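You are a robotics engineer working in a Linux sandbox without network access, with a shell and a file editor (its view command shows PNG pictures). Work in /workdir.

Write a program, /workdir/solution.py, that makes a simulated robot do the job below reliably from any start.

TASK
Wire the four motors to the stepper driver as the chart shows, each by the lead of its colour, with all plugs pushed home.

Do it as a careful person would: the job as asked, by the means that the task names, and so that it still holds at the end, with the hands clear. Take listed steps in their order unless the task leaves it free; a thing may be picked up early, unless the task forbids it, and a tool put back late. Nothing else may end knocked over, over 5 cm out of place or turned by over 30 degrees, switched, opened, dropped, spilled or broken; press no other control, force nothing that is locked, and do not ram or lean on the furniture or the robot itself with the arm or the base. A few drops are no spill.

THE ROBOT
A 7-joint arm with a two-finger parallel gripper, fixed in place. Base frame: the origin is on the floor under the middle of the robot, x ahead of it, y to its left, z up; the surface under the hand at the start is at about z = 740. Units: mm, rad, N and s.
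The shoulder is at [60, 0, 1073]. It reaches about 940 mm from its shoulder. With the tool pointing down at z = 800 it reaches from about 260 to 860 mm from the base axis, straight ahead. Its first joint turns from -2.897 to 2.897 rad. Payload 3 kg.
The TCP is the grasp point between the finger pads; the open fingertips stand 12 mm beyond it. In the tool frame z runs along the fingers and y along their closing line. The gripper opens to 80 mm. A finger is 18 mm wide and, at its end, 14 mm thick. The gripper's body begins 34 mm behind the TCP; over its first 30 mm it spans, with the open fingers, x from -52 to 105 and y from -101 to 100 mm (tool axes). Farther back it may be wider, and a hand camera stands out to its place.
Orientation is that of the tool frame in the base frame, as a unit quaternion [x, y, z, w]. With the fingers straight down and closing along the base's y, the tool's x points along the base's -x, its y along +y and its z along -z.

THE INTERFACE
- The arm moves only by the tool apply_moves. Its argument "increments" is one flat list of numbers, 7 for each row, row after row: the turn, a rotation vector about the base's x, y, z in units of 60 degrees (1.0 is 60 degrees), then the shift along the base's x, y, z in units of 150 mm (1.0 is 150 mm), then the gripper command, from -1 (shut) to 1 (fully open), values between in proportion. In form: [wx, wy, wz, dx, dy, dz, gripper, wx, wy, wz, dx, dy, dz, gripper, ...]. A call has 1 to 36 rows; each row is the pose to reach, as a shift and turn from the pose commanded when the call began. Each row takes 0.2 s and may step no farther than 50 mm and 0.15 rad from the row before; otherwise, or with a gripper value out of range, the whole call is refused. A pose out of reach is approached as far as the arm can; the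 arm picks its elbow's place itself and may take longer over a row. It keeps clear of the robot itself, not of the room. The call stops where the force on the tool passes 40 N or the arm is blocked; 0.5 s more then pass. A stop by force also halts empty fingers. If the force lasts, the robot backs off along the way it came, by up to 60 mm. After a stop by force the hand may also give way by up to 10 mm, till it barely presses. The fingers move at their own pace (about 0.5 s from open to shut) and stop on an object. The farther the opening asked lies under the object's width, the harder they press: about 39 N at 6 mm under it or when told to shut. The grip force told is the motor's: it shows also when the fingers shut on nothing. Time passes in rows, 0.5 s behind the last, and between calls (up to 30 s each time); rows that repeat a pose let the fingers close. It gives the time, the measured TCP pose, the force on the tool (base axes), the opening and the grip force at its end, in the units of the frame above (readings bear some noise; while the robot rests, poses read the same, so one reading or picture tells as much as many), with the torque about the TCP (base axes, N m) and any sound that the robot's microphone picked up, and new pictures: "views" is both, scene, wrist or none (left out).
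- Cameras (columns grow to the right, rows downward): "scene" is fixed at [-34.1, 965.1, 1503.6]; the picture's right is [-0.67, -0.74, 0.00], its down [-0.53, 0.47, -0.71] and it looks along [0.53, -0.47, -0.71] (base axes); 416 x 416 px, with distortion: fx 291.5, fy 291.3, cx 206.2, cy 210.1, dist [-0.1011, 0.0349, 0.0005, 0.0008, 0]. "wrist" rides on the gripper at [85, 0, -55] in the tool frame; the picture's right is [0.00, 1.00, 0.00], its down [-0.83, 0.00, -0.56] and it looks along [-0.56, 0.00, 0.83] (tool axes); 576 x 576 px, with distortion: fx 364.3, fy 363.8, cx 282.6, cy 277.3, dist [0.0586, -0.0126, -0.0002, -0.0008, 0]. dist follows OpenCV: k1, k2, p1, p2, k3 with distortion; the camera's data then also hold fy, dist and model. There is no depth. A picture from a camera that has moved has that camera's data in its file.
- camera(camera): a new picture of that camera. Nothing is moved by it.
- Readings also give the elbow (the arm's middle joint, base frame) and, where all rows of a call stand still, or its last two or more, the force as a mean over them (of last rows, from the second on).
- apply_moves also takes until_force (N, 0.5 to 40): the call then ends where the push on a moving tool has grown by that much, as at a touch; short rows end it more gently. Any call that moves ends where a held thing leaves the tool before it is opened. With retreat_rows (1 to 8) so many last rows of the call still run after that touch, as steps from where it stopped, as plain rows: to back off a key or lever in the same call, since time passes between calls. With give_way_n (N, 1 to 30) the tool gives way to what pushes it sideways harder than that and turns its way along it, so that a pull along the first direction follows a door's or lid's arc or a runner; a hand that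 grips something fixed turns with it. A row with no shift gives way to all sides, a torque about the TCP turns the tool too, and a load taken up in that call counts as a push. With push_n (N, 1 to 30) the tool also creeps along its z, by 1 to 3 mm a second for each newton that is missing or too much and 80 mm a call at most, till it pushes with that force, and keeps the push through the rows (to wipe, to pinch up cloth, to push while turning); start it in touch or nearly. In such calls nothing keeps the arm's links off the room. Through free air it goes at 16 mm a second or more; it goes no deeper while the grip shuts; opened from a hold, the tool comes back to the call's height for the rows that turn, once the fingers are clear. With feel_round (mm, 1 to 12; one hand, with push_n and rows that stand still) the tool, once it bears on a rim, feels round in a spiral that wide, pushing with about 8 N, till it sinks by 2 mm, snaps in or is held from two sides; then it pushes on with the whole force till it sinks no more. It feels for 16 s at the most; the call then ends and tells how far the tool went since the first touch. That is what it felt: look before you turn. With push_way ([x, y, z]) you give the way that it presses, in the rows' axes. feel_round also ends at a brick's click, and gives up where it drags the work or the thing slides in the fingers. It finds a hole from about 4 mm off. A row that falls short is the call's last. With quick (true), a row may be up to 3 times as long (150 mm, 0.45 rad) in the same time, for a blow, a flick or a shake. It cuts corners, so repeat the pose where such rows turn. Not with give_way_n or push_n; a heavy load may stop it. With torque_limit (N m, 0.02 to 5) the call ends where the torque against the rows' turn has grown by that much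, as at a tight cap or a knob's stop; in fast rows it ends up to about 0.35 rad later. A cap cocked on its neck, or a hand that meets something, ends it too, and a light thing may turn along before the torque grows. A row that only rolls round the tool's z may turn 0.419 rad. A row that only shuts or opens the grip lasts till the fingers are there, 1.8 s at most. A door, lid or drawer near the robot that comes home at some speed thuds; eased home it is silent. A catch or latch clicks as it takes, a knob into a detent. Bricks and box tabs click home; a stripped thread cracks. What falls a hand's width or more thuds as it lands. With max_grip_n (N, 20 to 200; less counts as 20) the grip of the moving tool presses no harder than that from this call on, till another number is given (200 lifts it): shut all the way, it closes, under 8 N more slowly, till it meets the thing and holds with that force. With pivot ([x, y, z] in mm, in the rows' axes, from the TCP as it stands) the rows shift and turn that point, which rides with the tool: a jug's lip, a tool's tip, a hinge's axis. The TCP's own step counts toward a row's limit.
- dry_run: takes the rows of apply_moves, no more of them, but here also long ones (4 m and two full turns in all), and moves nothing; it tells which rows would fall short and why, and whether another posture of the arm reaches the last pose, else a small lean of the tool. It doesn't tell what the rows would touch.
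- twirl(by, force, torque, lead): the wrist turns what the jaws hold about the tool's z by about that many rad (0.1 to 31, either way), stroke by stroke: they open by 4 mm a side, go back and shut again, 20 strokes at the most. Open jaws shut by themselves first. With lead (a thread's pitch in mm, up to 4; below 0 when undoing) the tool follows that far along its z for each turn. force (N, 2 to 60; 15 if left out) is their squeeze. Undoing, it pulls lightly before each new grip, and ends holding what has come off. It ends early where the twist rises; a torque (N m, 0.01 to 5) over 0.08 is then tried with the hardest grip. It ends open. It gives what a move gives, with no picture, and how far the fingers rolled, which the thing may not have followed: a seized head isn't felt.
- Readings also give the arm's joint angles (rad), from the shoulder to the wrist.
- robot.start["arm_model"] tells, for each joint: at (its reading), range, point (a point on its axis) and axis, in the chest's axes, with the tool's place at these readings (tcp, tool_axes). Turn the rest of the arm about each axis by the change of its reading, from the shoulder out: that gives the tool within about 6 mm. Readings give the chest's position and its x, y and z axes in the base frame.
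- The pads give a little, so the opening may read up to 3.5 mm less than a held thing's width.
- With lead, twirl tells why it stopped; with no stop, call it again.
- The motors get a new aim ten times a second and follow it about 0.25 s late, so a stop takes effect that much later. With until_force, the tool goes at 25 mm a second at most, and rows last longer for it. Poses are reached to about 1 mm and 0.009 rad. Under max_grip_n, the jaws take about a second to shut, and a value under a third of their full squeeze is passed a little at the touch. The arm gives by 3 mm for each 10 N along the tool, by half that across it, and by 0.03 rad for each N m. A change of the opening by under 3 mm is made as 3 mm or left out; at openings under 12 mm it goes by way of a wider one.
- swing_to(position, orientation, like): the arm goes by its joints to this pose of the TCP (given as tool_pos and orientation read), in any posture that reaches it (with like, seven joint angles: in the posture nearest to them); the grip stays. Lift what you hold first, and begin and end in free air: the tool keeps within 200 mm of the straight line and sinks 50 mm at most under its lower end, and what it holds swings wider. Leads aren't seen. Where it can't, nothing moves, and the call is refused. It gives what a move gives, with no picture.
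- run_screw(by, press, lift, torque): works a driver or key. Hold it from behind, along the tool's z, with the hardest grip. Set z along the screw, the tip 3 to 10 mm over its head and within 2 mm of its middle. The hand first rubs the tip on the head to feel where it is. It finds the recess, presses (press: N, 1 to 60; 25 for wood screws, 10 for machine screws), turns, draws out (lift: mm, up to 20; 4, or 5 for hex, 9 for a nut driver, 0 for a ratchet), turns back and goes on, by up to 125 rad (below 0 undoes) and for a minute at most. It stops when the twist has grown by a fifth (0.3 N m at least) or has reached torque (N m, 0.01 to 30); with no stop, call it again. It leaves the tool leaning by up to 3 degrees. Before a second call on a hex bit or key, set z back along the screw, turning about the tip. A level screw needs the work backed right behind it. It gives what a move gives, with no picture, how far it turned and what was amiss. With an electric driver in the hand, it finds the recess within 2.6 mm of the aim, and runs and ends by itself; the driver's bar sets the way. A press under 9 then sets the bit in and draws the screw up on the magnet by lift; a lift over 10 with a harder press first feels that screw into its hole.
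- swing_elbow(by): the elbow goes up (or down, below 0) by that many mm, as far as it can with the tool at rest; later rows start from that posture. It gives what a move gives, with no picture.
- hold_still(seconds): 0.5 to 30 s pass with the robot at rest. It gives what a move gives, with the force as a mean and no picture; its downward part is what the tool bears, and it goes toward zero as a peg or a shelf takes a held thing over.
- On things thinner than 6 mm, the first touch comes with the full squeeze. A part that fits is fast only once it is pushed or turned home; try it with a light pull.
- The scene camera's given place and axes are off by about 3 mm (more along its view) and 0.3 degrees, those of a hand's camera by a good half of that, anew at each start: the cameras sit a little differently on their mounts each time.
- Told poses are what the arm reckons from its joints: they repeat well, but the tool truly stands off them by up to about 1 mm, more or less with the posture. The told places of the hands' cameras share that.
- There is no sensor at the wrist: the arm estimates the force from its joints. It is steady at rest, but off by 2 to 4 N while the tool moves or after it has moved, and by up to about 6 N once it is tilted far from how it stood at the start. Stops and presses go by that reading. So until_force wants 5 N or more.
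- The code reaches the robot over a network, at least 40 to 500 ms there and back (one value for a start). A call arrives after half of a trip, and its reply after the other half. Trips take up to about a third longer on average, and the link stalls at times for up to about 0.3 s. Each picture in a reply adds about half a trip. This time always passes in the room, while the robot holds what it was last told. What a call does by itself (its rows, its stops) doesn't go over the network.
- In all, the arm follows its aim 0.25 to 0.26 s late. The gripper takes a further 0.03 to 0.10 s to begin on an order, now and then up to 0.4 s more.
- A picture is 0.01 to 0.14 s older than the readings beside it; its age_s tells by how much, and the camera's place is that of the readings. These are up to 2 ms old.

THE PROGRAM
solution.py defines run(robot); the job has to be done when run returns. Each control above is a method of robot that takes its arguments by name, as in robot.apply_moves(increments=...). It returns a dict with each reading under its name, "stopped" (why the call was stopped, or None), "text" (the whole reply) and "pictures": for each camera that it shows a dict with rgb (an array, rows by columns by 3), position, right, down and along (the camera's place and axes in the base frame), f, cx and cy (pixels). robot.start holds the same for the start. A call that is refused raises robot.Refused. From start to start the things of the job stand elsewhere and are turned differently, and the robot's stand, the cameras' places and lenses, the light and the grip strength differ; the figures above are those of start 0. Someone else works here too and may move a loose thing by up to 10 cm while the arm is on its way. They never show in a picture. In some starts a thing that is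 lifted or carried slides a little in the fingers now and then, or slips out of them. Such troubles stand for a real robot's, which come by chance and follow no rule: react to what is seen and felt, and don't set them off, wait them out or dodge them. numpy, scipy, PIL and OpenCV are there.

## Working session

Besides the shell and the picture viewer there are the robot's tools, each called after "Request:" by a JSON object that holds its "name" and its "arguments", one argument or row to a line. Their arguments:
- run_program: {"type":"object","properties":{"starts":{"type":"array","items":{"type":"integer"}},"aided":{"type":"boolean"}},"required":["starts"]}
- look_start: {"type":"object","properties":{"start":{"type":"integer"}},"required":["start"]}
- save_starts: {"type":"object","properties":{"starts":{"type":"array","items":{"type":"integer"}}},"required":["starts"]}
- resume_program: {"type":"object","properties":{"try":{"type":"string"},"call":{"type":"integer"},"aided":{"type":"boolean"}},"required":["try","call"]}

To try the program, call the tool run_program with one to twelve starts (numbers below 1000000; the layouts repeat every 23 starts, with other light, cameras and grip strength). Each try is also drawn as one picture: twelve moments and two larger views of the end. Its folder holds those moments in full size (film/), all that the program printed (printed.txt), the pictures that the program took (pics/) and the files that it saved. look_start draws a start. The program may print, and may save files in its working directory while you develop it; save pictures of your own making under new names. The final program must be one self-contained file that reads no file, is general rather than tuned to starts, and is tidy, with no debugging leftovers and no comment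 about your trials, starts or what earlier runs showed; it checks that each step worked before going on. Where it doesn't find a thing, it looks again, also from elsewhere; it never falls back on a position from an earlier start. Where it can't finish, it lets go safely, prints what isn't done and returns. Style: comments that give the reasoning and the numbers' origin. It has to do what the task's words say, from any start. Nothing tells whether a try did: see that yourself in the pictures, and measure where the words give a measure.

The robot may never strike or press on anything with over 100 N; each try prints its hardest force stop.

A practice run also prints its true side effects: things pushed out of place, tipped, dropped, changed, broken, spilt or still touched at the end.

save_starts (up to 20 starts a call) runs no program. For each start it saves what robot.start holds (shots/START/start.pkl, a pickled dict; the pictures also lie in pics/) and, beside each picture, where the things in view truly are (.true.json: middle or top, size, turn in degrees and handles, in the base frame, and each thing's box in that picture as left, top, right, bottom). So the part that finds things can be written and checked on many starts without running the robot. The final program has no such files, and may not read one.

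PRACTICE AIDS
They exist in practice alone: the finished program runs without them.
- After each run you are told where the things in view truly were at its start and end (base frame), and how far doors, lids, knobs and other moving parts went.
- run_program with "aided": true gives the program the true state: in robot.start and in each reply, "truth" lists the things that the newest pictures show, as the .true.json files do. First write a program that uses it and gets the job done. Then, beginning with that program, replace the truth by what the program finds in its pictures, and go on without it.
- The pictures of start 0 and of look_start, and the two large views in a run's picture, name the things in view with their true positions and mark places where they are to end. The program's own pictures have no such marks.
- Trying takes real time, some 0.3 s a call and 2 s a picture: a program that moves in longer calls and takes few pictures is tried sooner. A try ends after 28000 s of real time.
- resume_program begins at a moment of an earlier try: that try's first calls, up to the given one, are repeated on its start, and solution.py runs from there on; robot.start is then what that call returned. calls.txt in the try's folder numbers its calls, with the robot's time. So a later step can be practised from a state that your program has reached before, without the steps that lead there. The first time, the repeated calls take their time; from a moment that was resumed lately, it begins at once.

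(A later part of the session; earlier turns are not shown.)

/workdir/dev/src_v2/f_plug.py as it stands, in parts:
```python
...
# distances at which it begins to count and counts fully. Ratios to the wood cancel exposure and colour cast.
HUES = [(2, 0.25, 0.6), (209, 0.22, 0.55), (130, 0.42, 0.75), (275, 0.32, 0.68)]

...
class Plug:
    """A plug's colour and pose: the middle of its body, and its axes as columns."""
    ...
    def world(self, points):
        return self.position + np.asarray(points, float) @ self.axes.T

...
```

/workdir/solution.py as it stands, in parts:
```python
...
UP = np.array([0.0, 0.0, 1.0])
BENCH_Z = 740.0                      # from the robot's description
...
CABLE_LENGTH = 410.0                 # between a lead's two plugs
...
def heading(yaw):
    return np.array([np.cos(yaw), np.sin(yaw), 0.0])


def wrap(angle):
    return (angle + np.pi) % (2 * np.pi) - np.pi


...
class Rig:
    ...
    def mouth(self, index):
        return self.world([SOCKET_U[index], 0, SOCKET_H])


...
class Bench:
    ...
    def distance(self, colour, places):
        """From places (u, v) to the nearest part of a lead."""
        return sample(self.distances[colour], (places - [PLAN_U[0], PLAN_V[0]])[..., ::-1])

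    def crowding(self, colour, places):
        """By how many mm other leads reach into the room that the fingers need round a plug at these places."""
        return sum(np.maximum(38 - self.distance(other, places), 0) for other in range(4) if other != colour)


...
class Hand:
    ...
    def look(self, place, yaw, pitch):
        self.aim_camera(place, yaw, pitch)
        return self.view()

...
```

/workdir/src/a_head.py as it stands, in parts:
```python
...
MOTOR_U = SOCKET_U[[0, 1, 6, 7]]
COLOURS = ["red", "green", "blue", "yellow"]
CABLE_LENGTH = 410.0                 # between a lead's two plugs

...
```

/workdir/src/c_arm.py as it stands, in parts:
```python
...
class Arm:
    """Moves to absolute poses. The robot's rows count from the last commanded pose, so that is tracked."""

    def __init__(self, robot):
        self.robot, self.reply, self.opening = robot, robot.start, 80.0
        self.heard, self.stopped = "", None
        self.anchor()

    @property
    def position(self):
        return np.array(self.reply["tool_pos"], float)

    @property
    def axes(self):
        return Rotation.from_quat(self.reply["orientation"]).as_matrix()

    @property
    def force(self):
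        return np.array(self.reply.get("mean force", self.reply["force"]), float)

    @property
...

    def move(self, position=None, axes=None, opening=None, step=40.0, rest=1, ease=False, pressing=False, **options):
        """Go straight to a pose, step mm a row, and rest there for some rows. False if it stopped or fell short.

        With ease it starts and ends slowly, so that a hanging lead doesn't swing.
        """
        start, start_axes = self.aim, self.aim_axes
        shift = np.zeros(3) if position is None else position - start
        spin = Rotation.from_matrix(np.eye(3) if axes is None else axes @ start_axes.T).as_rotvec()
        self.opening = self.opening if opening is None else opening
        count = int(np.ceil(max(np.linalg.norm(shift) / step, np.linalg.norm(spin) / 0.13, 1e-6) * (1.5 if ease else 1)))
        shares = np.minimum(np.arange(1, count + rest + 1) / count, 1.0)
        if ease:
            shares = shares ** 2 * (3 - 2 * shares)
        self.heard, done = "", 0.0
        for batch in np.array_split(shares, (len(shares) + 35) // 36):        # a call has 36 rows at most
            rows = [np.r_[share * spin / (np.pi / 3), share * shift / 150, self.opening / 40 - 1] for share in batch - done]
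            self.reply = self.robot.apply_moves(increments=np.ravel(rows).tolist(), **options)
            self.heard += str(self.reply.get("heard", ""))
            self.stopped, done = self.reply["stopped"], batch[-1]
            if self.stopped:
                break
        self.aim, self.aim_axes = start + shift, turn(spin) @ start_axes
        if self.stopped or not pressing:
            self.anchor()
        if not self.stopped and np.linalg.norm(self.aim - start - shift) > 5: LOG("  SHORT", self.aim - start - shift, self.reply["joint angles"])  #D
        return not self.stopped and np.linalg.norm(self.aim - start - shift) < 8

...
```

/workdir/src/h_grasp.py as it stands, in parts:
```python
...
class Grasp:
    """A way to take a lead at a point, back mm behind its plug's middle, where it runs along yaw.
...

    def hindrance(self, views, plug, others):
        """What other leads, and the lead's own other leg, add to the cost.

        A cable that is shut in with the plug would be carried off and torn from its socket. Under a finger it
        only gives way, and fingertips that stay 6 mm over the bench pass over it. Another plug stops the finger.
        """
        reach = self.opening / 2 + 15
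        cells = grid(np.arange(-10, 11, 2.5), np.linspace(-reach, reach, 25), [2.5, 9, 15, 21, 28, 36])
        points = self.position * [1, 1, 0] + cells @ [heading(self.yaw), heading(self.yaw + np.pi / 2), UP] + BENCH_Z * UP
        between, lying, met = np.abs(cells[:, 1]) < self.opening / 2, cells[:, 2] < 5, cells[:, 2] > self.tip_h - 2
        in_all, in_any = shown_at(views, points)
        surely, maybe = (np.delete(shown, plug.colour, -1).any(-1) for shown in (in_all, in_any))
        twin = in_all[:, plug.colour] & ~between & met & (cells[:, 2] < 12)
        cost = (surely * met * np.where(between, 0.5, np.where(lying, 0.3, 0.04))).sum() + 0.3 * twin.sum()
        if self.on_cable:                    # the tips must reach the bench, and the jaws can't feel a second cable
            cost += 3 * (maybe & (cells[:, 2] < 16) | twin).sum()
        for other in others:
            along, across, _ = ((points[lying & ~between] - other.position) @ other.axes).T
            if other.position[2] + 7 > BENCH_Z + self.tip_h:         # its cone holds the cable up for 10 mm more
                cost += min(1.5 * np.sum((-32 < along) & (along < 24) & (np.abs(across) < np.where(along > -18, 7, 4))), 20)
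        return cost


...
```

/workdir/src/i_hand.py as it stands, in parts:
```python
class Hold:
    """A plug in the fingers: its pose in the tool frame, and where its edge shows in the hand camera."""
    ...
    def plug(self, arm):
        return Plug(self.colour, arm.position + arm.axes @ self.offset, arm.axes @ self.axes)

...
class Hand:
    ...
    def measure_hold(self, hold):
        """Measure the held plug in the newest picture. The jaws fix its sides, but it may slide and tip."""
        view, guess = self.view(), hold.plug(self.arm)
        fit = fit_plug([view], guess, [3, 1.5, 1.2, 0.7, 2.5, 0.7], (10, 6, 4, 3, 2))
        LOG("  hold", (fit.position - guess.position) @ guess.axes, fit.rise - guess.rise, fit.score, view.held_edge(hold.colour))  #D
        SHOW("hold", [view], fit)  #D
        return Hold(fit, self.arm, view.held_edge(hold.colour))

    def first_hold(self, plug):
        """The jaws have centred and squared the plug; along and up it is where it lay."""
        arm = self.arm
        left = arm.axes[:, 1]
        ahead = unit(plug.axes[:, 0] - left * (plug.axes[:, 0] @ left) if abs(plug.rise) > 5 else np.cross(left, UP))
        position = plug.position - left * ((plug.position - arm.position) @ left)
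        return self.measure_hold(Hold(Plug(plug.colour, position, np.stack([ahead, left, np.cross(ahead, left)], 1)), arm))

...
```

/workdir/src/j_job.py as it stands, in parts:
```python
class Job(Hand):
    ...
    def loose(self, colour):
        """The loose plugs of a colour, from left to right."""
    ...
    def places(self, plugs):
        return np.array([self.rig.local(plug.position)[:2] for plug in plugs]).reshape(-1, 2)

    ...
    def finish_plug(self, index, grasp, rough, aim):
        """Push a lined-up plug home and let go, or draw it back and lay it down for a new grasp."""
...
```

```bash
cd /workdir; sed -n 1100,1400p solution.py
```

```text
        self.silent = np.zeros(8, int)       # and how often its plug went in without a snap
        self.failed = []                     # grasps that came out wrong

    # What is where

    def sockets(self, colour):
        return [k for k in range(8) if self.chart[k] == colour]

    def empty_sockets(self, colour):
        return [k for k in self.sockets(colour) if np.isinf(self.gaps[k])]

    def home(self, index):
        """The catch takes in the last 2 mm, so a plug that hasn't snapped is pushed twice more to be sure."""
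        return self.gaps[index] <= HOME_GAP and self.silent[index] not in (1, 2)

    def unfinished(self):
        """The colours that still need work and have tries left, in the order of the work."""
        return [colour for colour in self.order
                if self.steps[colour] < 14 and not all(self.home(k) for k in self.sockets(colour))]

    def check_sockets(self, indices):
        """Measure neighbouring plugs from close by. One that seems not to be home gets a second look."""
        view = self.look(self.rig.world([SOCKET_U[indices].mean(), -115, 165]), self.rig.yaw, 0)
        for index in indices:
            self.gaps[index] = self.gap_at(index, view)
            if self.gaps[index] > HOME_GAP:
                above = self.look(self.rig.world([SOCKET_U[index], -80, 190]), self.rig.yaw, -8)
                self.gaps[index] = min(self.gaps[index], self.gap_at(index, above))

    def loose(self, colour):
        """The loose plugs of a colour, from left to right."""
        # A plug in a socket is seen too, at the place where its sight line meets the bench.
        ghosts = [view.on_plane(view.project(self.seat(k, self.gaps[k]).position), self.rig.world([0, 0, 7]), UP)[0]
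                  for k in self.sockets(colour) if np.isfinite(self.gaps[k]) for view in self.bench.views]
        plugs = [plug for plug in self.bench.plugs[colour]
                 if all(np.linalg.norm(plug.position - ghost) > 14 for ghost in ghosts)]
        return sorted(plugs[:len(self.empty_sockets(colour))], key=lambda plug: plug.position @ self.rig.u)

    def places(self, plugs):
        return np.array([self.rig.local(plug.position)[:2] for plug in plugs]).reshape(-1, 2)

    def scan(self):
        """Look over the bench from above, and farther out too while a plug is missing."""
        rig, views, plans = self.rig, [], []
        self.unwind(self.rig)
        side = 1 if rig.local(self.arm.position)[0] > 0 else -1
        rounds = [[(230 * side, -170), (0, -170), (-230 * side, -170)], [(-330 * side, -240), (0, -260), (330 * side, -240)]]
        for stations in rounds:
            for u, v in stations:
                views.append(self.look(rig.world([u, v, 330]), rig.yaw, -22))
                plans.append(plan(views[-1], rig))
            self.bench = Bench(views, plans, rig)
            if stations is rounds[0]:
                for index, u in enumerate(SOCKET_U):
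                    gap = self.gap_at(index, min(views, key=lambda view: abs(rig.local(view.position)[0] - u)))
                    if min(gap, self.gaps[index]) < np.inf and max(gap, self.gaps[index]) > HOME_GAP:
                        self.check_sockets([index])          # not as it was left
            if all(len(self.loose(colour)) == len(self.empty_sockets(colour)) for colour in self.unfinished()[:1]):
                break

    # Where a plug may be laid

    def place_cost(self, colour, places):
        """How badly places (u, v) suit a plug of this colour, as mm of detour."""
        cost = 4 * self.bench.crowding(colour, places)
        for other in self.order[:self.order.index(colour)]:
            if self.empty_sockets(other):
                cost += 1000 * under_loop(self.sockets(other), places, 42)
                if (colour, other) in self.bench.crossings:
                    cost += 4 * np.maximum(80 - self.bench.distance(other, places), 0)
        for index in set(self.sockets(colour)) - set(self.empty_sockets(colour)):
            cost += 1000 * (np.linalg.norm(places - [SOCKET_U[index], 0], axis=-1) > CABLE_LENGTH - 40)
        return cost

    def free_place(self, colour, near, avoid=()):
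        places = grid(*LAYING_AREA)
        cost = np.linalg.norm(places - near, axis=1) + self.place_cost(colour, places)
        for place in avoid:
            cost += 1000 * (np.linalg.norm(places - place, axis=1) < 70)       # as far as a lead's plugs lie at rest
        return places[np.argmin(cost)]

    def free_pair(self, colour, now, lower=None):
        """Two places side by side near the places now. For a whole lead that is lifted off a lower one, the
        cable's U behind them counts too, and only the row nearest to the rig leaves it room on the bench."""
        whole = lower is not None
        middles = grid(LAYING_AREA[0], LAYING_AREA[1][-1:], [0]) if whole else grid(*LAYING_AREA, [-25, 0, 25])
        sides = np.array([-1, 1])
        pairs = np.stack([middles[:, :1] + (36 if whole else 31) * sides, middles[:, 1:2] - middles[:, 2:] * sides], -1)
        outside = [(pairs[..., k] < line[0] - 5) | (pairs[..., k] > line[-1] + 5) for k, line in enumerate(LAYING_AREA)]
        cost = np.linalg.norm(pairs - now, axis=-1) * (0.3 if whole else 1) + self.place_cost(colour, pairs)
        cost += 2000 * np.any(outside, 0)
        if whole:
            cable = pairs[:, :, None] - grid([0], np.arange(0, 181, 20))
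            cost += 0.3 * self.bench.crowding(colour, cable).sum(-1) + 1000 * (self.bench.distance(lower, cable).min(-1) < 25)
        return pairs[np.argmin(cost.sum(1))]

    # Single steps

    def take(self, rough):
        """Measure a plug and take it by the best grasp: (grasp, plug), or (None, None)."""
        colour, views = rough.colour, self.look_around(rough)
        self.misses[colour] += 1
        plug = measure_plug(views, rough, self.rig)
        if plug is None:
            return None, None
        others = [other for each in range(4) for other in self.loose(each) if np.linalg.norm(other.position - plug.position) > 14]
        grasps = list_grasps(views + self.bench.views, plug, others, self.rig)
        for grasp in grasps:
            grasp.cost += 8 * sum(np.linalg.norm(grasp.position - old.position) < 11 and abs(wrap(grasp.yaw - old.yaw)) < 0.15
                                  for old in self.failed)
        grasp = min(grasps, key=lambda grasp: grasp.cost, default=None)
        if grasp is None or grasp.cost > 14 + 6 * self.misses[colour]:       # a risky grasp waits for the other plug
            return None, None
        if not self.close_on(grasp, plug):
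            self.failed.append(grasp)
            return None, None
        self.misses[colour] = 0
        if grasp.on_cable:
            self.draw_out(grasp)
        return grasp, plug

    def lay_aside(self, grasp, rough, roll=0):
        """Lay the held plug at the nearest place where it can be taken well."""
        mates = self.places([plug for plug in self.loose(rough.colour) if plug is not rough])
        place = self.free_place(rough.colour, [self.rig.local(self.arm.position)[0], -135], mates)
        self.put_down(grasp, place, roll)

    def park(self, colour, in_the_way):
        """Move one of a lead's plugs toward a place where the leads before it won't touch it."""
        plugs = self.loose(colour)
        now = self.places(plugs)
        targets = self.free_pair(colour, now) if len(plugs) == 2 else self.free_place(colour, now[0])[None]
        ways = targets - now
        turns = range(len(plugs))[::1 if ways[:, 0].sum() < 0 else -1]       # the leading plug first
        turns = [k for k in turns if in_the_way[k] or abs(ways[k, 0]) > 35]
        k = turns[self.misses[colour] % len(turns)]
        grasp, _ = self.take(plugs[k])
        if grasp is not None:
            self.put_down(grasp, targets[k])

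    def lift_aside(self, colour, lower):
        """Lift a whole lead off the one below it."""
        self.lifts[colour] += 1
        plugs = self.loose(colour)
        near, far = self.free_pair(colour, self.places(plugs), lower)
        rough = plugs[self.misses[colour] % 2]
        grasp, _ = self.take(rough)
        if grasp is None:
            return
        if grasp.on_cable or grasp.reversed:
            self.lay_aside(grasp, rough)
        elif self.hoist(far, near):
            self.put_down(grasp, near)
        else:
            self.let_go()

    def pins(self, upper, lower):
        """Whether a lead lies on another one close to its plug, and is free to be lifted off."""
        return ((upper, lower) in self.bench.crossings and not self.bench.covered(upper) and self.lifts[upper] < 3
                and len(self.loose(upper)) == 2 and len(self.loose(lower)) > 0
                and self.bench.distance(upper, self.places(self.loose(lower))).min() < 50)

    def make_room(self, colour, other):
        """Take one step to clear the way for a lead; False if the other lead isn't in its way.

        A plug that ends under a wired loop would have to be dug out, and one that lies on the cable would be
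        carried off with it.
        """
        places = self.places(self.loose(other))
        if not len(places) or self.shifts[other] >= 8:
            return False
        buried = under_loop(self.sockets(colour), places, 30)         # what a finger needs
        riding = (self.bench.distance(colour, places) < 55) & ((other, colour) in self.bench.crossings)
        if buried.any() and self.pins(colour, other):
            self.lift_aside(colour, other)
        elif not buried.any() and self.pins(other, colour):
            self.lift_aside(other, colour)
        elif (buried | riding).any():
            self.park(other, buried | riding)
        else:
            return False
        self.shifts[other] += 1
        return True

    def finish_plug(self, index, grasp, rough, aim):
        """Push a lined-up plug home and let go, or draw it back and lay it down for a new grasp."""
        arm, rig = self.arm, self.rig
        gap, snapped = (np.inf, False) if aim is None else self.press(index, *aim)
        if snapped or gap < 1:
            self.silent[index] = 0 if snapped else self.silent[index] + 1
            arm.move(opening=28, rest=3)
            arm.move(arm.position + 40 * UP - 15 * rig.v, step=20, rest=2, views="wrist")
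            self.gaps[index] = self.gap_at(index, self.view())
        elif arm.width > 1:
            u, v, h = rig.local(arm.position)
            arm.move(rig.world([u, min(v, -65), h]), step=15)
            self.gaps[index] = np.inf
            # A nose that fails to enter twice may be on its narrow side: rolled past its edge, it falls flat.
            jammed = RIM_GAP < gap < np.inf
            self.jams[index] += jammed
            roll = 55 * (-1) ** self.jams[index] if jammed and self.jams[index] > 1 else 0
            self.lay_aside(grasp, rough, roll)
        else:
            self.let_go()

    def reseat(self, index):
        """Push home a plug that sticks in its socket only part of the way."""
        rough = self.seat(index, self.gaps[index])
        grasp, plug = self.take(rough)
        if grasp is not None:
            self.finish_plug(index, grasp, rough, (self.first_hold(plug), self.rig.mouth(index)) if grasp.true else None)

    def connect(self, colour):
        """Plug one end of a lead."""
        plugs, sockets = self.loose(colour), self.empty_sockets(colour)
        if not plugs:
            return
        places, mouths = self.places(plugs), np.c_[SOCKET_U[sockets], np.zeros(len(sockets))]
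        # The plug that leads on the way to the sockets goes first, so that the lead keeps its U.
        leading = -1 if places[:, 0].mean() < mouths[:, 0].mean() else 0
        k = (leading + self.misses[colour]) % len(plugs)
        index = sockets[k]
        # Where that would drag the other plug far, across the wired leads, the whole lead is lifted over them.
        # So is a lead whose other plug isn't to be seen, as when it hangs over the bench's edge.
        far_off = len(sockets) == 2 and (len(plugs) == 1 or np.linalg.norm(places[leading + 1] - mouths[leading]) > CABLE_LENGTH + 70)
        hoisting = far_off and not self.bench.covered(colour)
        if hoisting:
            k, index = self.misses[colour] % len(plugs), sockets[0]
        elif far_off:
            index = sockets[leading + 1]
        grasp, plug = self.take(plugs[k])
        if grasp is None:
            return
        if not grasp.true:
            self.lay_aside(grasp, plugs[k])
            return
        hold = self.first_hold(plug)
        if hoisting and not self.hoist(self.free_place(colour, mouths[0] + [225, -100]), mouths[0] + [0, -70]):
            self.let_go()
            return
        self.finish_plug(index, grasp, plugs[k], self.line_up(hold, index, wary=self.steps[colour] < 8))

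    def work(self):
        """Wire the motors from left to right, till a close look finds all plugs home or the tries are spent."""
        self.order = [self.chart[k] for k in range(8) if SOCKET_NAMES[k].startswith("motor")]
        for _ in range(45):                  # about four times what the job takes without trouble
            if not self.unfinished():
                self.unwind(self.rig)
                for first in range(0, 8, 2):
                    self.check_sockets([7 - first, 6 - first])
                if not self.unfinished():
                    return
            self.scan()
            todo = self.unfinished()
            if not todo or any(self.make_room(todo[0], other) for other in todo[1:]):
                continue
            self.steps[todo[0]] += 1
            partly = [k for k in self.sockets(todo[0]) if np.isfinite(self.gaps[k]) and not self.home(k)]
            if partly:
                self.reseat(partly[0])
            else:
                self.connect(todo[0])

    def withdraw(self):
        """Leave the hand open and well clear of the leads."""
        if self.arm.opening < 20:
            self.let_go()
        self.arm.move(np.r_[self.arm.position[:2], max(self.arm.position[2], BENCH_Z + 220)])


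def run(robot):
    job = Job(robot)
    try:
        if job.locate_rig():
            job.work()
        else:
            print("Not done: the motors, the driver and their chart weren't found.")
    except robot.Refused as refusal:
        print("Stopped, as a move was refused:", refusal)
    job.withdraw()
    missing = [SOCKET_NAMES[k] for k in range(8) if job.gaps[k] > HOME_GAP]
    print("Not done: no plug is home in " + ", ".join(missing) + "." if missing else "All eight plugs are home.")
```

```bash
cd /workdir; awk 'length>120{print FILENAME":"FNR": "length}' src/*.py; echo; grep -n '#D$' src/*.py | cut -c1-170; echo; for f in src/*.py; do echo "== $f"; head -3 $f | cut -c1-80; echo ...; tail -3 $f | cut -c1-80; done; python -m pyflakes solution.py 2>&1 | head; python -m pycodestyle --version 2>&1 | head -1
```

```text
src/c_arm.py:50: 121
src/c_arm.py:56: 124
src/c_arm.py:65: 150
src/e_sock.py:112: 152
src/f_plug.py:182: 121
src/f_plug.py:258: 159
src/h_grasp.py:18: 124
src/h_grasp.py:93: 122
src/h_grasp.py:104: 124
src/h_grasp.py:120: 126
src/i_hand.py:106: 124
src/i_hand.py:149: 121
src/i_hand.py:167: 134
src/i_hand.py:177: 123
src/i_hand.py:275: 152
src/j_job.py:61: 125
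src/j_job.py:76: 244
src/j_job.py:112: 126
src/j_job.py:124: 130
src/j_job.py:127: 126
src/j_job.py:130: 174
src/j_job.py:235: 121
src/j_job.py:249: 134

src/c_arm.py:65:        if not self.stopped and np.linalg.norm(self.aim - start - shift) > 5: LOG("  SHORT", self.aim - start - shift, self.reply["joint angles"])  #D
src/c_arm.py:74:            LOG("  REFUSED swing")  #D
src/e_sock.py:112:    LOG("cal", len(sights), sorted({i for _, i, _ in sights}), np.median(errors), mount[:3], np.degrees(mount[3:]), rig.origin, np.degrees(rig.yaw))  #D
src/f_plug.py:258:    LOG("  measured", rig.local(best.position), np.degrees(wrap(best.yaw - rig.yaw)), "rise", best.rise, "roll", best.roll, "score", best.score, len(fit
src/f_plug.py:259:    SHOW("inspect", views, best)  #D
src/i_hand.py:55:        LOG("  joints", self.arm.reply["joint angles"])  #D
src/i_hand.py:62:            LOG("  UNWOUND", self.arm.reply["joint angles"])  #D
src/i_hand.py:100:            LOG("chart", self.chart)  #D
src/i_hand.py:135:        self.score = best.score  #D
src/i_hand.py:148:        LOG("  hover", (check.position - plug.position) @ plug.axes, check.score)  #D
src/i_hand.py:153:            LOG("  DESCENT stopped", arm.position - grasp.position, arm.stopped)  #D
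src/i_hand.py:156:        LOG("  shut", arm.width, arm.reply["grip_force"], arm.position - grasp.position)  #D
src/i_hand.py:167:        LOG("  hold", (fit.position - guess.position) @ guess.axes, fit.rise - guess.rise, fit.score, view.held_edge(hold.colour))  #D
src/i_hand.py:168:        SHOW("hold", [view], fit)  #D
src/i_hand.py:180:        if self.arm.stopped or self.arm.width <= 1: LOG("  LOST", self.arm.width, self.arm.stopped)  #D
src/i_hand.py:257:        self.still_holding()  #D
src/i_hand.py:262:            LOG("  SLID")  #D
src/i_hand.py:265:        LOG("  mouth", None if mouth is None else self.rig.local(mouth) - [SOCKET_U[index], 0, SOCKET_H])  #D
src/i_hand.py:275:            LOG("  advance", depth, -self.rig.local(hold.plug(arm).world([BODY_FRONT, 0, 0]))[1], arm.force @ self.rig.axes, arm.heard, arm.stopped)  #D
src/j_job.py:38:            LOG("  close look", index, self.gaps[index], self.score)  #D
src/j_job.py:42:                LOG("  close again", index, self.gaps[index], self.score)  #D
src/j_job.py:68:                far = []  #D
src/j_job.py:71:                    far.append(gap)  #D
src/j_job.py:76:        LOG("scan", len(views), far, ["rgby"[a] + ">" + "rgby"[b] for a, b in self.bench.crossings], [("rgby"[c], *np.round(self.places([p])[0]).astype(in
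src/j_job.py:77:        MAP(self)  #D
src/j_job.py:130:        LOG("  grasp", grasp and (grasp.cost, "back", grasp.back, "tip", grasp.tip_h, "open", grasp.opening, "twist", np.degrees(wrap(grasp.yaw - plug.ya
src/j_job.py:145:        LOG("  ASIDE", place, roll)  #D
src/j_job.py:157:        LOG("PARK", COLOURS[colour], k, targets)  #D
src/j_job.py:167:        LOG("LIFT", COLOURS[colour], near, far)  #D
src/j_job.py:216:            LOG("  seated", index, self.gaps[index], self.score)  #D
src/j_job.py:231:        LOG("RESEAT", index)  #D
src/j_job.py:255:        LOG("CONNECT", COLOURS[colour], k, index, "hoist" if hoisting else "")  #D
src/j_job.py:298:    _JOB[0] = job  #D
src/j_job.py:301:            KEEP("cal", (job.rig.origin, job.rig.yaw, job.mount, job.wood))  #D
src/j_job.py:308:    if job.rig is not None: TOP(job, "end")  #D

== src/a_head.py
import cv2
import numpy as np
from scipy.optimize import least_squares
...
    def mouth(self, index):
        return self.world([SOCKET_U[index], 0, SOCKET_H])

== src/b_view.py

class View:
    """One picture with its camera's geometry."""
...
        rays = np.c_[flat, np.ones(len(flat))] @ self.axes
        return self.position + rays * ((point - self.position) @ normal / (rays 

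== src/c_arm.py

def tool_axes(yaw, pitch=0.0, roll=0.0):
    """Tool orientation with the camera behind the fingers, looking along yaw.
...
            self.reply = self.robot.swing_elbow(by=200)
        self.stopped = self.reply["stopped"]
        self.anchor()
== src/d_rig.py

def search_rig(views, centre, half, step, yaws):
    """Best place and heading of the rig on a grid, by its look from afar.
...
    """Search all that is within reach (or the surroundings of an earlier find),
    near = near or search_rig(views, np.zeros(2), 1000, 10, np.radians(np.arange
    return near and search_rig(views, near.origin, 80, 5, near.yaw + np.radians(
== src/e_sock.py

# Stroke ends (u, h) of the printed letters, from the letter's middle. They are 
# 20 mm above the driver's sockets and 20 mm below the motors'.
...
    LOG("cal", len(sights), sorted({i for _, i, _ in sights}), np.median(errors)
    return (rig, mount) if np.median(errors) < 1.5 else None

== src/f_plug.py

# Each lead's colour against the wood, as a direction (degrees) in the plane of 
# distances at which it begins to count and counts fully. Ratios to the wood can
...
    LOG("  measured", rig.local(best.position), np.degrees(wrap(best.yaw - rig.y
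    SHOW("inspect", views, best)  #D
    return best if best.score > 0.45 else None
== src/g_bench.py


def under_loop(sockets, places, margin):
...
    def crowding(self, colour, places):
        """By how many mm other leads reach into the room that the fingers need 
        return sum(np.maximum(38 - self.distance(other, places), 0) for other in
== src/h_grasp.py


def shown_at(views, points):
...
    for grasp in grasps:
        grasp.cost += grasp.hindrance(views, plug, others)
    return sorted(grasps, key=lambda grasp: grasp.cost)
== src/i_hand.py


class Hold:
...
                break
        arm.move(arm.position, arm.axes)     # take the push off
        return gap, snapped
== src/j_job.py


class Job(Hand):
...
    if job.rig is not None: TOP(job, "end")  #D
    missing = [SOCKET_NAMES[k] for k in range(8) if job.gaps[k] > HOME_GAP]
    print("Not done: no plug is home in " + ", ".join(missing) + "." if missing 
python3.13: No module named pyflakes
python3.13: No module named pycodestyle
```

```bash
cd /workdir; cat dev/z_debug.py; cat dev/r_none.py; cat dev/r_fault.py; cat dev/brief.py
```

```text
import pickle as _pk, os as _os
_JOB=[None]; _N=[0]; _TILES=[]; _KEEP={}
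def _f(x):
    if isinstance(x,(float,np.floating)): return '%.2f'%x if abs(x)<10 else '%.1f'%x if abs(x)<100 else '%.0f'%x
    if isinstance(x,(list,tuple,np.ndarray)): return '['+' '.join(_f(y) for y in x)+']'
    return str(x)
def LOG(*a):
    t=_JOB[0].arm.reply['t'] if _JOB[0] else 0
    if t>1300: raise RuntimeError('watchdog')
    if _JOB[0]: open('log.txt','a').write('%6.1f '%t+' '.join(_f(x) for x in a)+'\n')
def KEEP(name,obj):
    if _JOB[0]: _KEEP[name]=obj; _pk.dump(_KEEP,open('keep.pkl','wb'))
def SHOW(name,views,p):
    if not _JOB[0]: return
    for v in views:
        half=70; c=v.project(p.position); x0,y0=np.clip((c-half).astype(int),0,576-2*half)
        im=cv2.resize(np.clip(v.rgb,0,255).astype(np.uint8)[y0:y0+2*half,x0:x0+2*half],None,fx=1.5,fy=1.5,interpolation=cv2.INTER_CUBIC)
        o=outline(v,p)[0]
        for q in (v.project(p.world(o)) if len(o) else []): 
            x,y=((q-[x0,y0]+.5)*1.5).astype(int)
            if 0<=x<210 and 0<=y<210: im[y,x]=255
        cv2.putText(im,'%s %.0f'%(name,_JOB[0].arm.reply['t']),(2,12),0,0.4,(255,0,255),1)
        _TILES.append(im)
    n=len(_TILES); M=np.zeros(((n+7)//8*210,8*210,3),np.uint8)
    for k,im in enumerate(_TILES): M[k//8*210:k//8*210+210,k%8*210:k%8*210+210]=im
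    cv2.imwrite('tiles.jpg',M[:,:,::-1])
def TOP(job,name):
    rig=job.rig; v=View(job.aim_camera(rig.world([30,-190,520]),rig.yaw,-22),job.mount)
    us,vs=np.arange(-400,520,2.0),np.arange(60,-340,-2.0)
    px=v.project(rig.world(grid(us,vs,[5]))).reshape(len(us),len(vs),2)
    im=(sample(v.rgb,px)*v.inside(px)[...,None]).transpose(1,0,2).astype(np.uint8).copy()
    cv2.putText(im,name,(4,190),0,0.5,(255,0,255),1); _N[0]+=1
    cv2.imwrite('top%02d.png'%_N[0],im[:,:,::-1])
def MAP(job):
    rig=job.rig; us,vs=np.arange(-420,460,2.5),np.arange(40,-340,-2.5); P=rig.world(grid(us,vs,[5])).reshape(len(us),len(vs),3)
    im=np.zeros(P.shape,np.float32); best=np.full(P.shape[:2],1e9)
    for v in job.bench.views[:3]:
        px=v.project(P); d=np.abs((P-v.position)@rig.u)+1e4*~v.inside(px); m=d<best; im[m]=sample(v.rgb,px)[m]; best=np.minimum(best,d)
    im=im.transpose(1,0,2).astype(np.uint8).copy(); cv2.putText(im,'%.0f'%job.arm.reply['t'],(2,148),0,0.45,(255,0,255),1); _N[0]+=1
    cv2.imwrite('map%02d.png'%_N[0],im[:,:,::-1])
_pic=Hand.picture
def _picture(self):
    p=_pic(self); t=self.arm.reply['t']
    if _KEEP.get('lastt')!=t: _KEEP['lastt']=t; open('pictimes.txt','a').write('%.1f\n'%t)
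    return p
Hand.picture=_picture


# fault injection (dev only)
_kind=[None]; _cnt={}
def _once(name,n=1):
    _cnt[name]=_cnt.get(name,0)+1; return _cnt[name]<=n
_run=run
def run(robot):
    import zlib,re
    m=re.search(r'start(\d+)',_os.getcwd())
    _kind[0]=int(m.group(1)) if m else zlib.crc32(np.asarray(robot.start['pictures']['wrist']['rgb']).tobytes())
    open('log.txt','a').write('0.0 kind %s %s\n'%(_kind[0],_os.getcwd()))
    _run(robot)
_press=Hand.press
def press(self,index,hold,mouth):
    if index==0 and _once('part'):      # left part of the way in
        self.arm.move(*hold.tool_for(self.seat(index,6 if _kind[0]%2 else 2.5,mouth)),step=2.5,until_force=10); LOG('FAULT partly')
        return 0.5,False
    if index==3 and _once('sil'):
        LOG('FAULT silent'); return _press(self,index,hold,mouth)[0],False
    if index in(1,4) and _once('off%d'%index):
        off=[[0,0,-1.9],[0,0,1.9],[1.9,0,0],[-1.9,0,0]][(_kind[0]+index)%4]; LOG('FAULT offset',off)
        mouth=mouth+self.rig.axes@off
    return _press(self,index,hold,mouth)
Hand.press=press
_trav=Hand.travel
def travel(self,position,axes,step=40.0,ease=False,**o):
    r=_trav(self,position,axes,step,ease,**o)
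    if self.arm.opening==0 and (ease or _cnt.get('leg')) and not _cnt.get('drop'):
        _cnt['leg']=_cnt.get('leg',0)+1
        if _cnt['leg']==[1,2,4,5][_kind[0]%4]:
            _cnt['drop']=1; LOG('FAULT drop',_cnt['leg'])
            self.arm.move(opening=24,rest=3); self.arm.move(opening=0,rest=3)
    return r
Hand.travel=travel
_find=find_rig
def find_rig(views,near=None):
    if near is None and _once('find'):
        LOG('FAULT rig')
        return None if _kind[0]%2 else Rig([500,-200,740],-0.3)
    return _find(views,near)
import sys,re
run=sys.argv[1]
for s in sys.argv[2].split(','):
    out=[]
    for l in open(f'runs/{run}_start{s}/log.txt'):
        w=l.split()
        if float(w[0])>float(sys.argv[3] if len(sys.argv)>3 else 1500): break
        if w[1]=='PARK': out.append('%.0f:P%s%s'%(float(w[0]),w[2][0],w[3]))
        elif w[1]=='LIFT': out.append('%.0f:LIFT%s'%(float(w[0]),w[2][0]))
        elif w[1]=='CONNECT': out.append('%.0f:%s%s>%s%s'%(float(w[0]),w[2][0],w[3],w[4],'H' if 'hoist' in l else ''))
        elif w[1] in('SLID','ASIDE','LOST','DESCENT','SHORT','UNWOUND','REFUSED'): out.append(w[1])
        elif w[1]=='RESEAT': out.append('%.0f:RESEAT%s'%(float(w[0]),w[2]))
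        elif w[1]=='grasp' and (w[2]=='None' or float(w[2][1:])>4): out.append('(%s)'%w[2].strip('['))
        elif w[1]=='measured' and float(w[-2])<0.6: out.append('m'+w[-2])
        elif w[1]=='seated' and not -1.3<float(w[3])<1.3: out.append('seat!'+w[3])
        elif w[1]=='advance' and 'force' in l and 'snap' not in l: out.append('jam'+w[3])
        elif w[1]=='close' and not -1.3<float(w[4])<1.3: out.append('c%s=%s'%(w[3],w[4]))
    print(s,' '.join(out))
```

```bash
cd /workdir; rm -rf dev/src_v3; cp -r src dev/src_v3
python - <<'EOF'
import re,glob
def rep(f,a,b):
    s=open('src/'+f).read(); assert s.count(a)==1,(f,a,s.count(a)); open('src/'+f,'w').write(s.replace(a,b))
rep('a_head.py','import cv2\n','''"""Wire four stepper motors to their driver, as the chart behind them shows.

The rig is found in the scene camera, the chart is read, and the sockets are measured with the hand camera, which
also calibrates that camera's mounting. Then, lead by lead: plugs of other leads that would get buried or dragged
are laid aside, and each plug is measured where it lies, taken, measured again in the fingers and pushed straight
in till it snaps. At the end every socket gets a close look.

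Lengths are in mm, forces in N, and angles in rad unless they are said to be degrees.
"""
import cv2
''')
rep('c_arm.py','''    def move(self, position=None, axes=None, opening=None, step=40.0, rest=1, ease=False, pressing=False, **options):''',
'''    def move(self, position=None, axes=None, opening=None, step=40.0, rest=1, ease=False, pressing=False, **options):''')
EOF
sed -n 44,64p src/c_arm.py; sh dev/build.sh final; awk 'length>120{print FNR": "length": "$0}' solution.py
```

```text
        With ease it starts and ends slowly, so that a hanging lead doesn't swing.
        """
        start, start_axes = self.aim, self.aim_axes
        shift = np.zeros(3) if position is None else position - start
        spin = Rotation.from_matrix(np.eye(3) if axes is None else axes @ start_axes.T).as_rotvec()
        self.opening = self.opening if opening is None else opening
        count = int(np.ceil(max(np.linalg.norm(shift) / step, np.linalg.norm(spin) / 0.13, 1e-6) * (1.5 if ease else 1)))
        shares = np.minimum(np.arange(1, count + rest + 1) / count, 1.0)
        if ease:
            shares = shares ** 2 * (3 - 2 * shares)
        self.heard, done = "", 0.0
        for batch in np.array_split(shares, (len(shares) + 35) // 36):        # a call has 36 rows at most
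            rows = [np.r_[share * spin / (np.pi / 3), share * shift / 150, self.opening / 40 - 1] for share in batch - done]
            self.reply = self.robot.apply_moves(increments=np.ravel(rows).tolist(), **options)
            self.heard += str(self.reply.get("heard", ""))
            self.stopped, done = self.reply["stopped"], batch[-1]
            if self.stopped:
                break
        self.aim, self.aim_axes = start + shift, turn(spin) @ start_axes
        if self.stopped or not pressing:
            self.anchor()
177: 121:         count = int(np.ceil(max(np.linalg.norm(shift) / step, np.linalg.norm(spin) / 0.13, 1e-6) * (1.5 if ease else 1)))
183: 124:             rows = [np.r_[share * spin / (np.pi / 3), share * shift / 150, self.opening / 40 - 1] for share in batch - done]
551: 121:                 if all(cv2.pointPolygonTest(flat[j][hulls[j]], pixel, True) < -1.5 for j in range(len(parts)) if j != k):
704: 124:         point = point - UP * min(max(0.6, 0.12 * (point[2] - BENCH_Z)), point[2] - BENCH_Z - 2.2)    # it sinks to the bench
779: 122:         points = self.position * [1, 1, 0] + cells @ [heading(self.yaw), heading(self.yaw + np.pi / 2), UP] + BENCH_Z * UP
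790: 124:                 cost += min(1.5 * np.sum((-32 < along) & (along < 24) & (np.abs(across) < np.where(along > -18, 7, 4))), 20)
806: 126:                     grasps.append(Grasp(plug.world([-back, 0, 0]), back, plug.yaw, twist, pitch, roll, tip_h - abs(roll) / 10,
921: 124:         stations = [(280, -150, 0.6, 14), (150, -190, 0, 20), (0, -200, 0, 24), (-150, -190, 0, 20), (-280, -150, -0.6, 14)]
962: 121:         if not grasp.on_cable and (check.score < 0.4 * plug.score or np.linalg.norm(check.position - plug.position) > 4):
986: 123:         return self.measure_hold(Hold(Plug(plug.colour, position, np.stack([ahead, left, np.cross(ahead, left)], 1)), arm))
1155: 125:         rounds = [[(230 * side, -170), (0, -170), (-230 * side, -170)], [(-330 * side, -240), (0, -260), (330 * side, -240)]]
1202: 126:             cost += 0.3 * self.bench.crowding(colour, cable).sum(-1) + 1000 * (self.bench.distance(lower, cable).min(-1) < 25)
1214: 130:         others = [other for each in range(4) for other in self.loose(each) if np.linalg.norm(other.position - plug.position) > 14]
1217: 126:             grasp.cost += 8 * sum(np.linalg.norm(grasp.position - old.position) < 11 and abs(wrap(grasp.yaw - old.yaw)) < 0.15
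1319: 121:             self.finish_plug(index, grasp, rough, (self.first_hold(plug), self.rig.mouth(index)) if grasp.true else None)
1333: 134:         far_off = len(sockets) == 2 and (len(plugs) == 1 or np.linalg.norm(places[leading + 1] - mouths[leading]) > CABLE_LENGTH + 70)
```

```bash
cd /workdir; python - <<'EOF'
import re,glob
def rep(f,a,b):
    s=open('src/'+f).read(); assert s.count(a)==1,(f,a,s.count(a)); open('src/'+f,'w').write(s.replace(a,b))
rep('c_arm.py','''        count = int(np.ceil(max(np.linalg.norm(shift) / step, np.linalg.norm(spin) / 0.13, 1e-6) * (1.5 if ease else 1)))
''','''        length = max(np.linalg.norm(shift) / step, np.linalg.norm(spin) / 0.13, 1e-6)     # a row may turn 0.15 rad
        count = int(np.ceil(length * (1.5 if ease else 1)))
''')
rep('c_arm.py','''            rows = [np.r_[share * spin / (np.pi / 3), share * shift / 150, self.opening / 40 - 1] for share in batch - done]
''','''            rows = [np.r_[share * spin / (np.pi / 3), share * shift / 150, self.opening / 40 - 1]
                    for share in batch - done]
''')
rep('f_plug.py','''                if all(cv2.pointPolygonTest(flat[j][hulls[j]], pixel, True) < -1.5 for j in range(len(parts)) if j != k):
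''','''                if all(cv2.pointPolygonTest(flat[j][hulls[j]], pixel, True) < -1.5
                       for j in range(len(parts)) if j != k):
''')
rep('h_grasp.py','''        point = point - UP * min(max(0.6, 0.12 * (point[2] - BENCH_Z)), point[2] - BENCH_Z - 2.2)    # it sinks to the bench
''','''        height = point[2] - BENCH_Z
        point = point - UP * min(max(0.6, 0.12 * height), height - 2.2)      # it sinks to the bench
''')
rep('h_grasp.py','''        points = self.position * [1, 1, 0] + cells @ [heading(self.yaw), heading(self.yaw + np.pi / 2), UP] + BENCH_Z * UP
''','''        points = np.r_[self.position[:2], BENCH_Z] + cells @ [heading(self.yaw), heading(self.yaw + np.pi / 2), UP]
''')
rep('h_grasp.py','''                cost += min(1.5 * np.sum((-32 < along) & (along < 24) & (np.abs(across) < np.where(along > -18, 7, 4))), 20)
''','''                on_plug = (-32 < along) & (along < 24) & (np.abs(across) < np.where(along > -18, 7, 4))
                cost += min(1.5 * on_plug.sum(), 20)
''')
rep('h_grasp.py','''                    grasps.append(Grasp(plug.world([-back, 0, 0]), back, plug.yaw, twist, pitch, roll, tip_h - abs(roll) / 10,
                                        opening, depth_cost + twist_cost + back_cost + abs(roll) * opening / 45))
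''','''                    cost = depth_cost + twist_cost + back_cost + abs(roll) * opening / 45
                    grasps.append(Grasp(plug.world([-back, 0, 0]), back, plug.yaw, twist, pitch, roll,
                                        tip_h - abs(roll) / 10, opening, cost))
''')
rep('i_hand.py','''        stations = [(280, -150, 0.6, 14), (150, -190, 0, 20), (0, -200, 0, 24), (-150, -190, 0, 20), (-280, -150, -0.6, 14)]
''','''        # Seen from the side as well as from the front, a socket's distance is as certain as its place in the row.
        stations = [(280, -150, 0.6, 14), (150, -190, 0, 20), (0, -200, 0, 24), (-150, -190, 0, 20),
                    (-280, -150, -0.6, 14)]
''')
rep('i_hand.py','''        if not grasp.on_cable and (check.score < 0.4 * plug.score or np.linalg.norm(check.position - plug.position) > 4):
            return False                     # it has been moved since it was measured
''','''        moved = check.score < 0.4 * plug.score or np.linalg.norm(check.position - plug.position) > 4
        if moved and not grasp.on_cable:
            return False
''')
rep('i_hand.py','''        return self.measure_hold(Hold(Plug(plug.colour, position, np.stack([ahead, left, np.cross(ahead, left)], 1)), arm))
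''','''        axes = np.stack([ahead, left, np.cross(ahead, left)], 1)
        return self.measure_hold(Hold(Plug(plug.colour, position, axes), arm))
''')
rep('j_job.py','''        rounds = [[(230 * side, -170), (0, -170), (-230 * side, -170)], [(-330 * side, -240), (0, -260), (330 * side, -240)]]
''','''        rounds = [[(230 * side, -170), (0, -170), (-230 * side, -170)],
                  [(-330 * side, -240), (0, -260), (330 * side, -240)]]
''')
rep('j_job.py','''            cost += 0.3 * self.bench.crowding(colour, cable).sum(-1) + 1000 * (self.bench.distance(lower, cable).min(-1) < 25)
''','''            cost += 0.3 * self.bench.crowding(colour, cable).sum(-1)
            cost += 1000 * (self.bench.distance(lower, cable).min(-1) < 25)
''')
rep('j_job.py','''        others = [other for each in range(4) for other in self.loose(each) if np.linalg.norm(other.position - plug.position) > 14]
''','''        others = [other for each in range(4) for other in self.loose(each)
                  if np.linalg.norm(other.position - plug.position) > 14]
''')
rep('j_job.py','''            grasp.cost += 8 * sum(np.linalg.norm(grasp.position - old.position) < 11 and abs(wrap(grasp.yaw - old.yaw)) < 0.15
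                                  for old in self.failed)
''','''            grasp.cost += 8 * sum(grasp.resembles(old) for old in self.failed)
''')
rep('h_grasp.py','''    def hindrance(self, views, plug, others):
''','''    def resembles(self, other):
        return np.linalg.norm(self.position - other.position) < 11 and abs(wrap(self.yaw - other.yaw)) < 0.15

    def hindrance(self, views, plug, others):
''')
rep('j_job.py','''            self.finish_plug(index, grasp, rough, (self.first_hold(plug), self.rig.mouth(index)) if grasp.true else None)
''','''            aim = (self.first_hold(plug), self.rig.mouth(index)) if grasp.true else None
            self.finish_plug(index, grasp, rough, aim)
''')
rep('j_job.py','''        far_off = len(sockets) == 2 and (len(plugs) == 1 or np.linalg.norm(places[leading + 1] - mouths[leading]) > CABLE_LENGTH + 70)
''','''        far_off = len(sockets) == 2 and (len(plugs) == 1
                                         or np.linalg.norm(places[leading + 1] - mouths[leading]) > CABLE_LENGTH + 70)
''')
# uniform spacing between the source files
for f in sorted(glob.glob('src/*.py')):
    s=open(f).read().strip('\n')
    s=re.sub(r'\n{4,}','\n\n\n',s)
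    open(f,'w').write(('' if 'a_head' in f else '\n\n')+s+'\n')
EOF
sh dev/build.sh final; python -m py_compile solution.py; awk 'length>120{print FNR": "length": "$0}' solution.py
python - <<'EOF'
import re,ast,collections
s=open('/workdir/solution.py').read()
print('triple blanks',[s[:m.start()].count('\n') for m in re.finditer(r'\n{4,}',s)])
print('single blank before def',[s[:m.start()].count('\n') for m in re.finditer(r'[^\n]\n\n(def|class) ',s)])
# names used only once
t=ast.parse(s); cnt=collections.Counter()
for n in ast.walk(t):
    if isinstance(n,ast.Name): cnt[n.id]+=1
    elif isinstance(n,ast.Attribute): cnt[n.attr]+=1
    elif isinstance(n,(ast.FunctionDef,ast.ClassDef)): cnt[n.name]+=1
    elif isinstance(n,ast.arg): cnt[n.arg]+=1
defs=set()
for n in ast.walk(t):
    if isinstance(n,(ast.FunctionDef,ast.ClassDef)): defs.add(n.name)
    elif isinstance(n,ast.Name) and isinstance(n.ctx,ast.Store): defs.add(n.id)
    elif isinstance(n,ast.Attribute) and isinstance(n.ctx,ast.Store): defs.add(n.attr)
    elif isinstance(n,ast.arg): defs.add(n.arg)
print('once',[d for d in defs if cnt[d]<2])
# unused locals per function
for fn in ast.walk(t):
    if isinstance(fn,ast.FunctionDef):
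        st={n.id for n in ast.walk(fn) if isinstance(n,ast.Name) and isinstance(n.ctx,ast.Store)}|{a.arg for a in fn.args.args}
        ld={n.id for n in ast.walk(fn) if isinstance(n,ast.Name) and isinstance(n.ctx,ast.Load)}
        u=st-ld-{'_','self'}
        if u: print(fn.name,u)
sa={n.attr for n in ast.walk(t) if isinstance(n,ast.Attribute) and isinstance(n.ctx,ast.Store)}
la={n.attr for n in ast.walk(t) if isinstance(n,ast.Attribute) and isinstance(n.ctx,ast.Load)}
print('attrs never read',sa-la)
EOF
```

```text
triple blanks []
single blank before def []
once ['COLOURS', 'run', 'force']
attrs never read set()
```

```bash
cd /workdir; python - <<'EOF'
def rep(f,a,b):
    s=open('src/'+f).read(); assert s.count(a)==1,(f,a,s.count(a)); open('src/'+f,'w').write(s.replace(a,b))
rep('a_head.py','COLOURS = ["red", "green", "blue", "yellow"]\n','COLOURS = ["red", "green", "blue", "yellow"]  #D\n')
rep('c_arm.py','''    @property
    def force(self):
        return np.array(self.reply.get("mean force", self.reply["force"]), float)

''','''    @property  #D
    def force(self):  #D
        return np.array(self.reply.get("mean force", self.reply["force"]), float)  #D
''')
rep('f_plug.py','''HUES = [(2, 0.25, 0.6), (209, 0.22, 0.55), (130, 0.42, 0.75), (275, 0.32, 0.68)]''',
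'''# A colour is known by its place in this list: red, green, blue, yellow.
HUES = [(2, 0.25, 0.6), (209, 0.22, 0.55), (130, 0.42, 0.75), (275, 0.32, 0.68)]''')
EOF
sh dev/build.sh final; python -m py_compile solution.py; sed -n 1,34p solution.py; sed -n 140,165p solution.py; grep -n -i -E "trial|start [0-9]|earlier run|debug|LOG\(" solution.py | head -20; sh dev/build.sh dev/r_none.py
```

```text
"""Wire four stepper motors to their driver, as the chart behind them shows.

The rig is found in the scene camera, the chart is read, and the sockets are measured with the hand camera, which
also calibrates that camera's mounting. Then, lead by lead: plugs of other leads that would get buried or dragged
are laid aside, and each plug is measured where it lies, taken, measured again in the fingers and pushed straight
in till it snaps. At the end every socket gets a close look.

Lengths are in mm, forces in N, and angles in rad unless they are said to be degrees.
"""
import cv2
import numpy as np
from scipy.optimize import least_squares
from scipy.spatial.transform import Rotation

UP = np.array([0.0, 0.0, 1.0])
BENCH_Z = 740.0                      # from the robot's description

# The rig (two motors, the driver, two motors, screwed down in one row) in its own frame:
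# u to the right along the row, v from the common front plane to the back, h above the bench.
# Sizes are measured on the parts; where the rig stands is always taken from pictures.
SOCKET_U = np.array([-275.0, -185.0, -75.0, -25.0, 25.0, 75.0, 185.0, 275.0])
SOCKET_NAMES = ["motor X", "motor Y", "driver Y", "driver X", "driver Z", "driver E", "motor Z", "motor E"]
SOCKET_H = 32.0
MOTOR_U = SOCKET_U[[0, 1, 6, 7]]
CABLE_LENGTH = 410.0                 # between a lead's two plugs

GRIP_PITCH = 12.0                    # degrees; leaning back so, the palm stays off the driver's top edge
GRIP_BACK = 3.5                      # TCP behind the body's middle: the fingers end 4 mm before the socket
CARRY_H = 62.0                       # TCP height at which a held plug passes over the plugged cables
TRAVEL_H = 110.0                     # TCP height that clears the whole rig (the motor shafts end at 86)
HANG_H = 435.0                       # TCP height at which the far plug of a hanging lead touches the bench
HOME_GAP = 2.0                       # a plug counts as home within this; the pictures tell it to about 1 mm
RIM_GAP = 9.5                        # a 13 mm nose that is stopped farther out than this is on the socket's rim
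# Where (u, v) plugs may be laid: the hand can turn there without meeting the rig, the cable still lies on the
    """Moves to absolute poses. The robot's rows count from the last commanded pose, so that is tracked."""

    def __init__(self, robot):
        self.robot, self.reply, self.opening = robot, robot.start, 80.0
        self.heard, self.stopped = "", None
        self.anchor()

    @property
    def position(self):
        return np.array(self.reply["tool_pos"], float)

    @property
    def axes(self):
        return Rotation.from_quat(self.reply["orientation"]).as_matrix()

    @property
    def width(self):
        return self.reply["grip_width"]

    def anchor(self):
        """In free air, and after a stop, the tool stands where it was told."""
        self.aim, self.aim_axes = self.position, self.axes

    def move(self, position=None, axes=None, opening=None, step=40.0, rest=1, ease=False, pressing=False, **options):
        """Go straight to a pose, step mm a row, and rest there for some rows. False if it stopped or fell short.

215:            log = np.log(cv2.GaussianBlur(view.rgb, (0, 0), 1.0) + 12)
321:    trials = grid(np.arange(-45, 46, 1.5), np.arange(-36, 37, 2.0), np.radians(np.arange(-5, 5.1, 0.4)))
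322:    votes = np.zeros(len(trials))
329:            true = np.c_[trials[:, 0] + u * np.cos(trials[:, 2]), trials[:, 1] + u * np.sin(trials[:, 2]),
330:                         np.full(len(trials), SOCKET_H)]
335:    du, dv, dyaw = trials[np.argmax(votes)]
356:            trial = Rig(x[:3], x[3])
359:            seen = [view.project(trial.mouth(index)) - pixel for view, index, pixel in sights]
370:# Each lead's colour against the wood, as a direction (degrees) in the plane of log(R/G), log(B/G), with the
378:    return np.median(np.log(sample(view.rgb, pixels[view.inside(pixels)]) + 8), 0)
382:    log = np.log(cv2.GaussianBlur(rgb, (0, 0), 0.6) + 8) - wood
592:            trial = guess.moved(x)
593:            return [((view.project(trial.world(points)) - target) * normals).sum(1)
```

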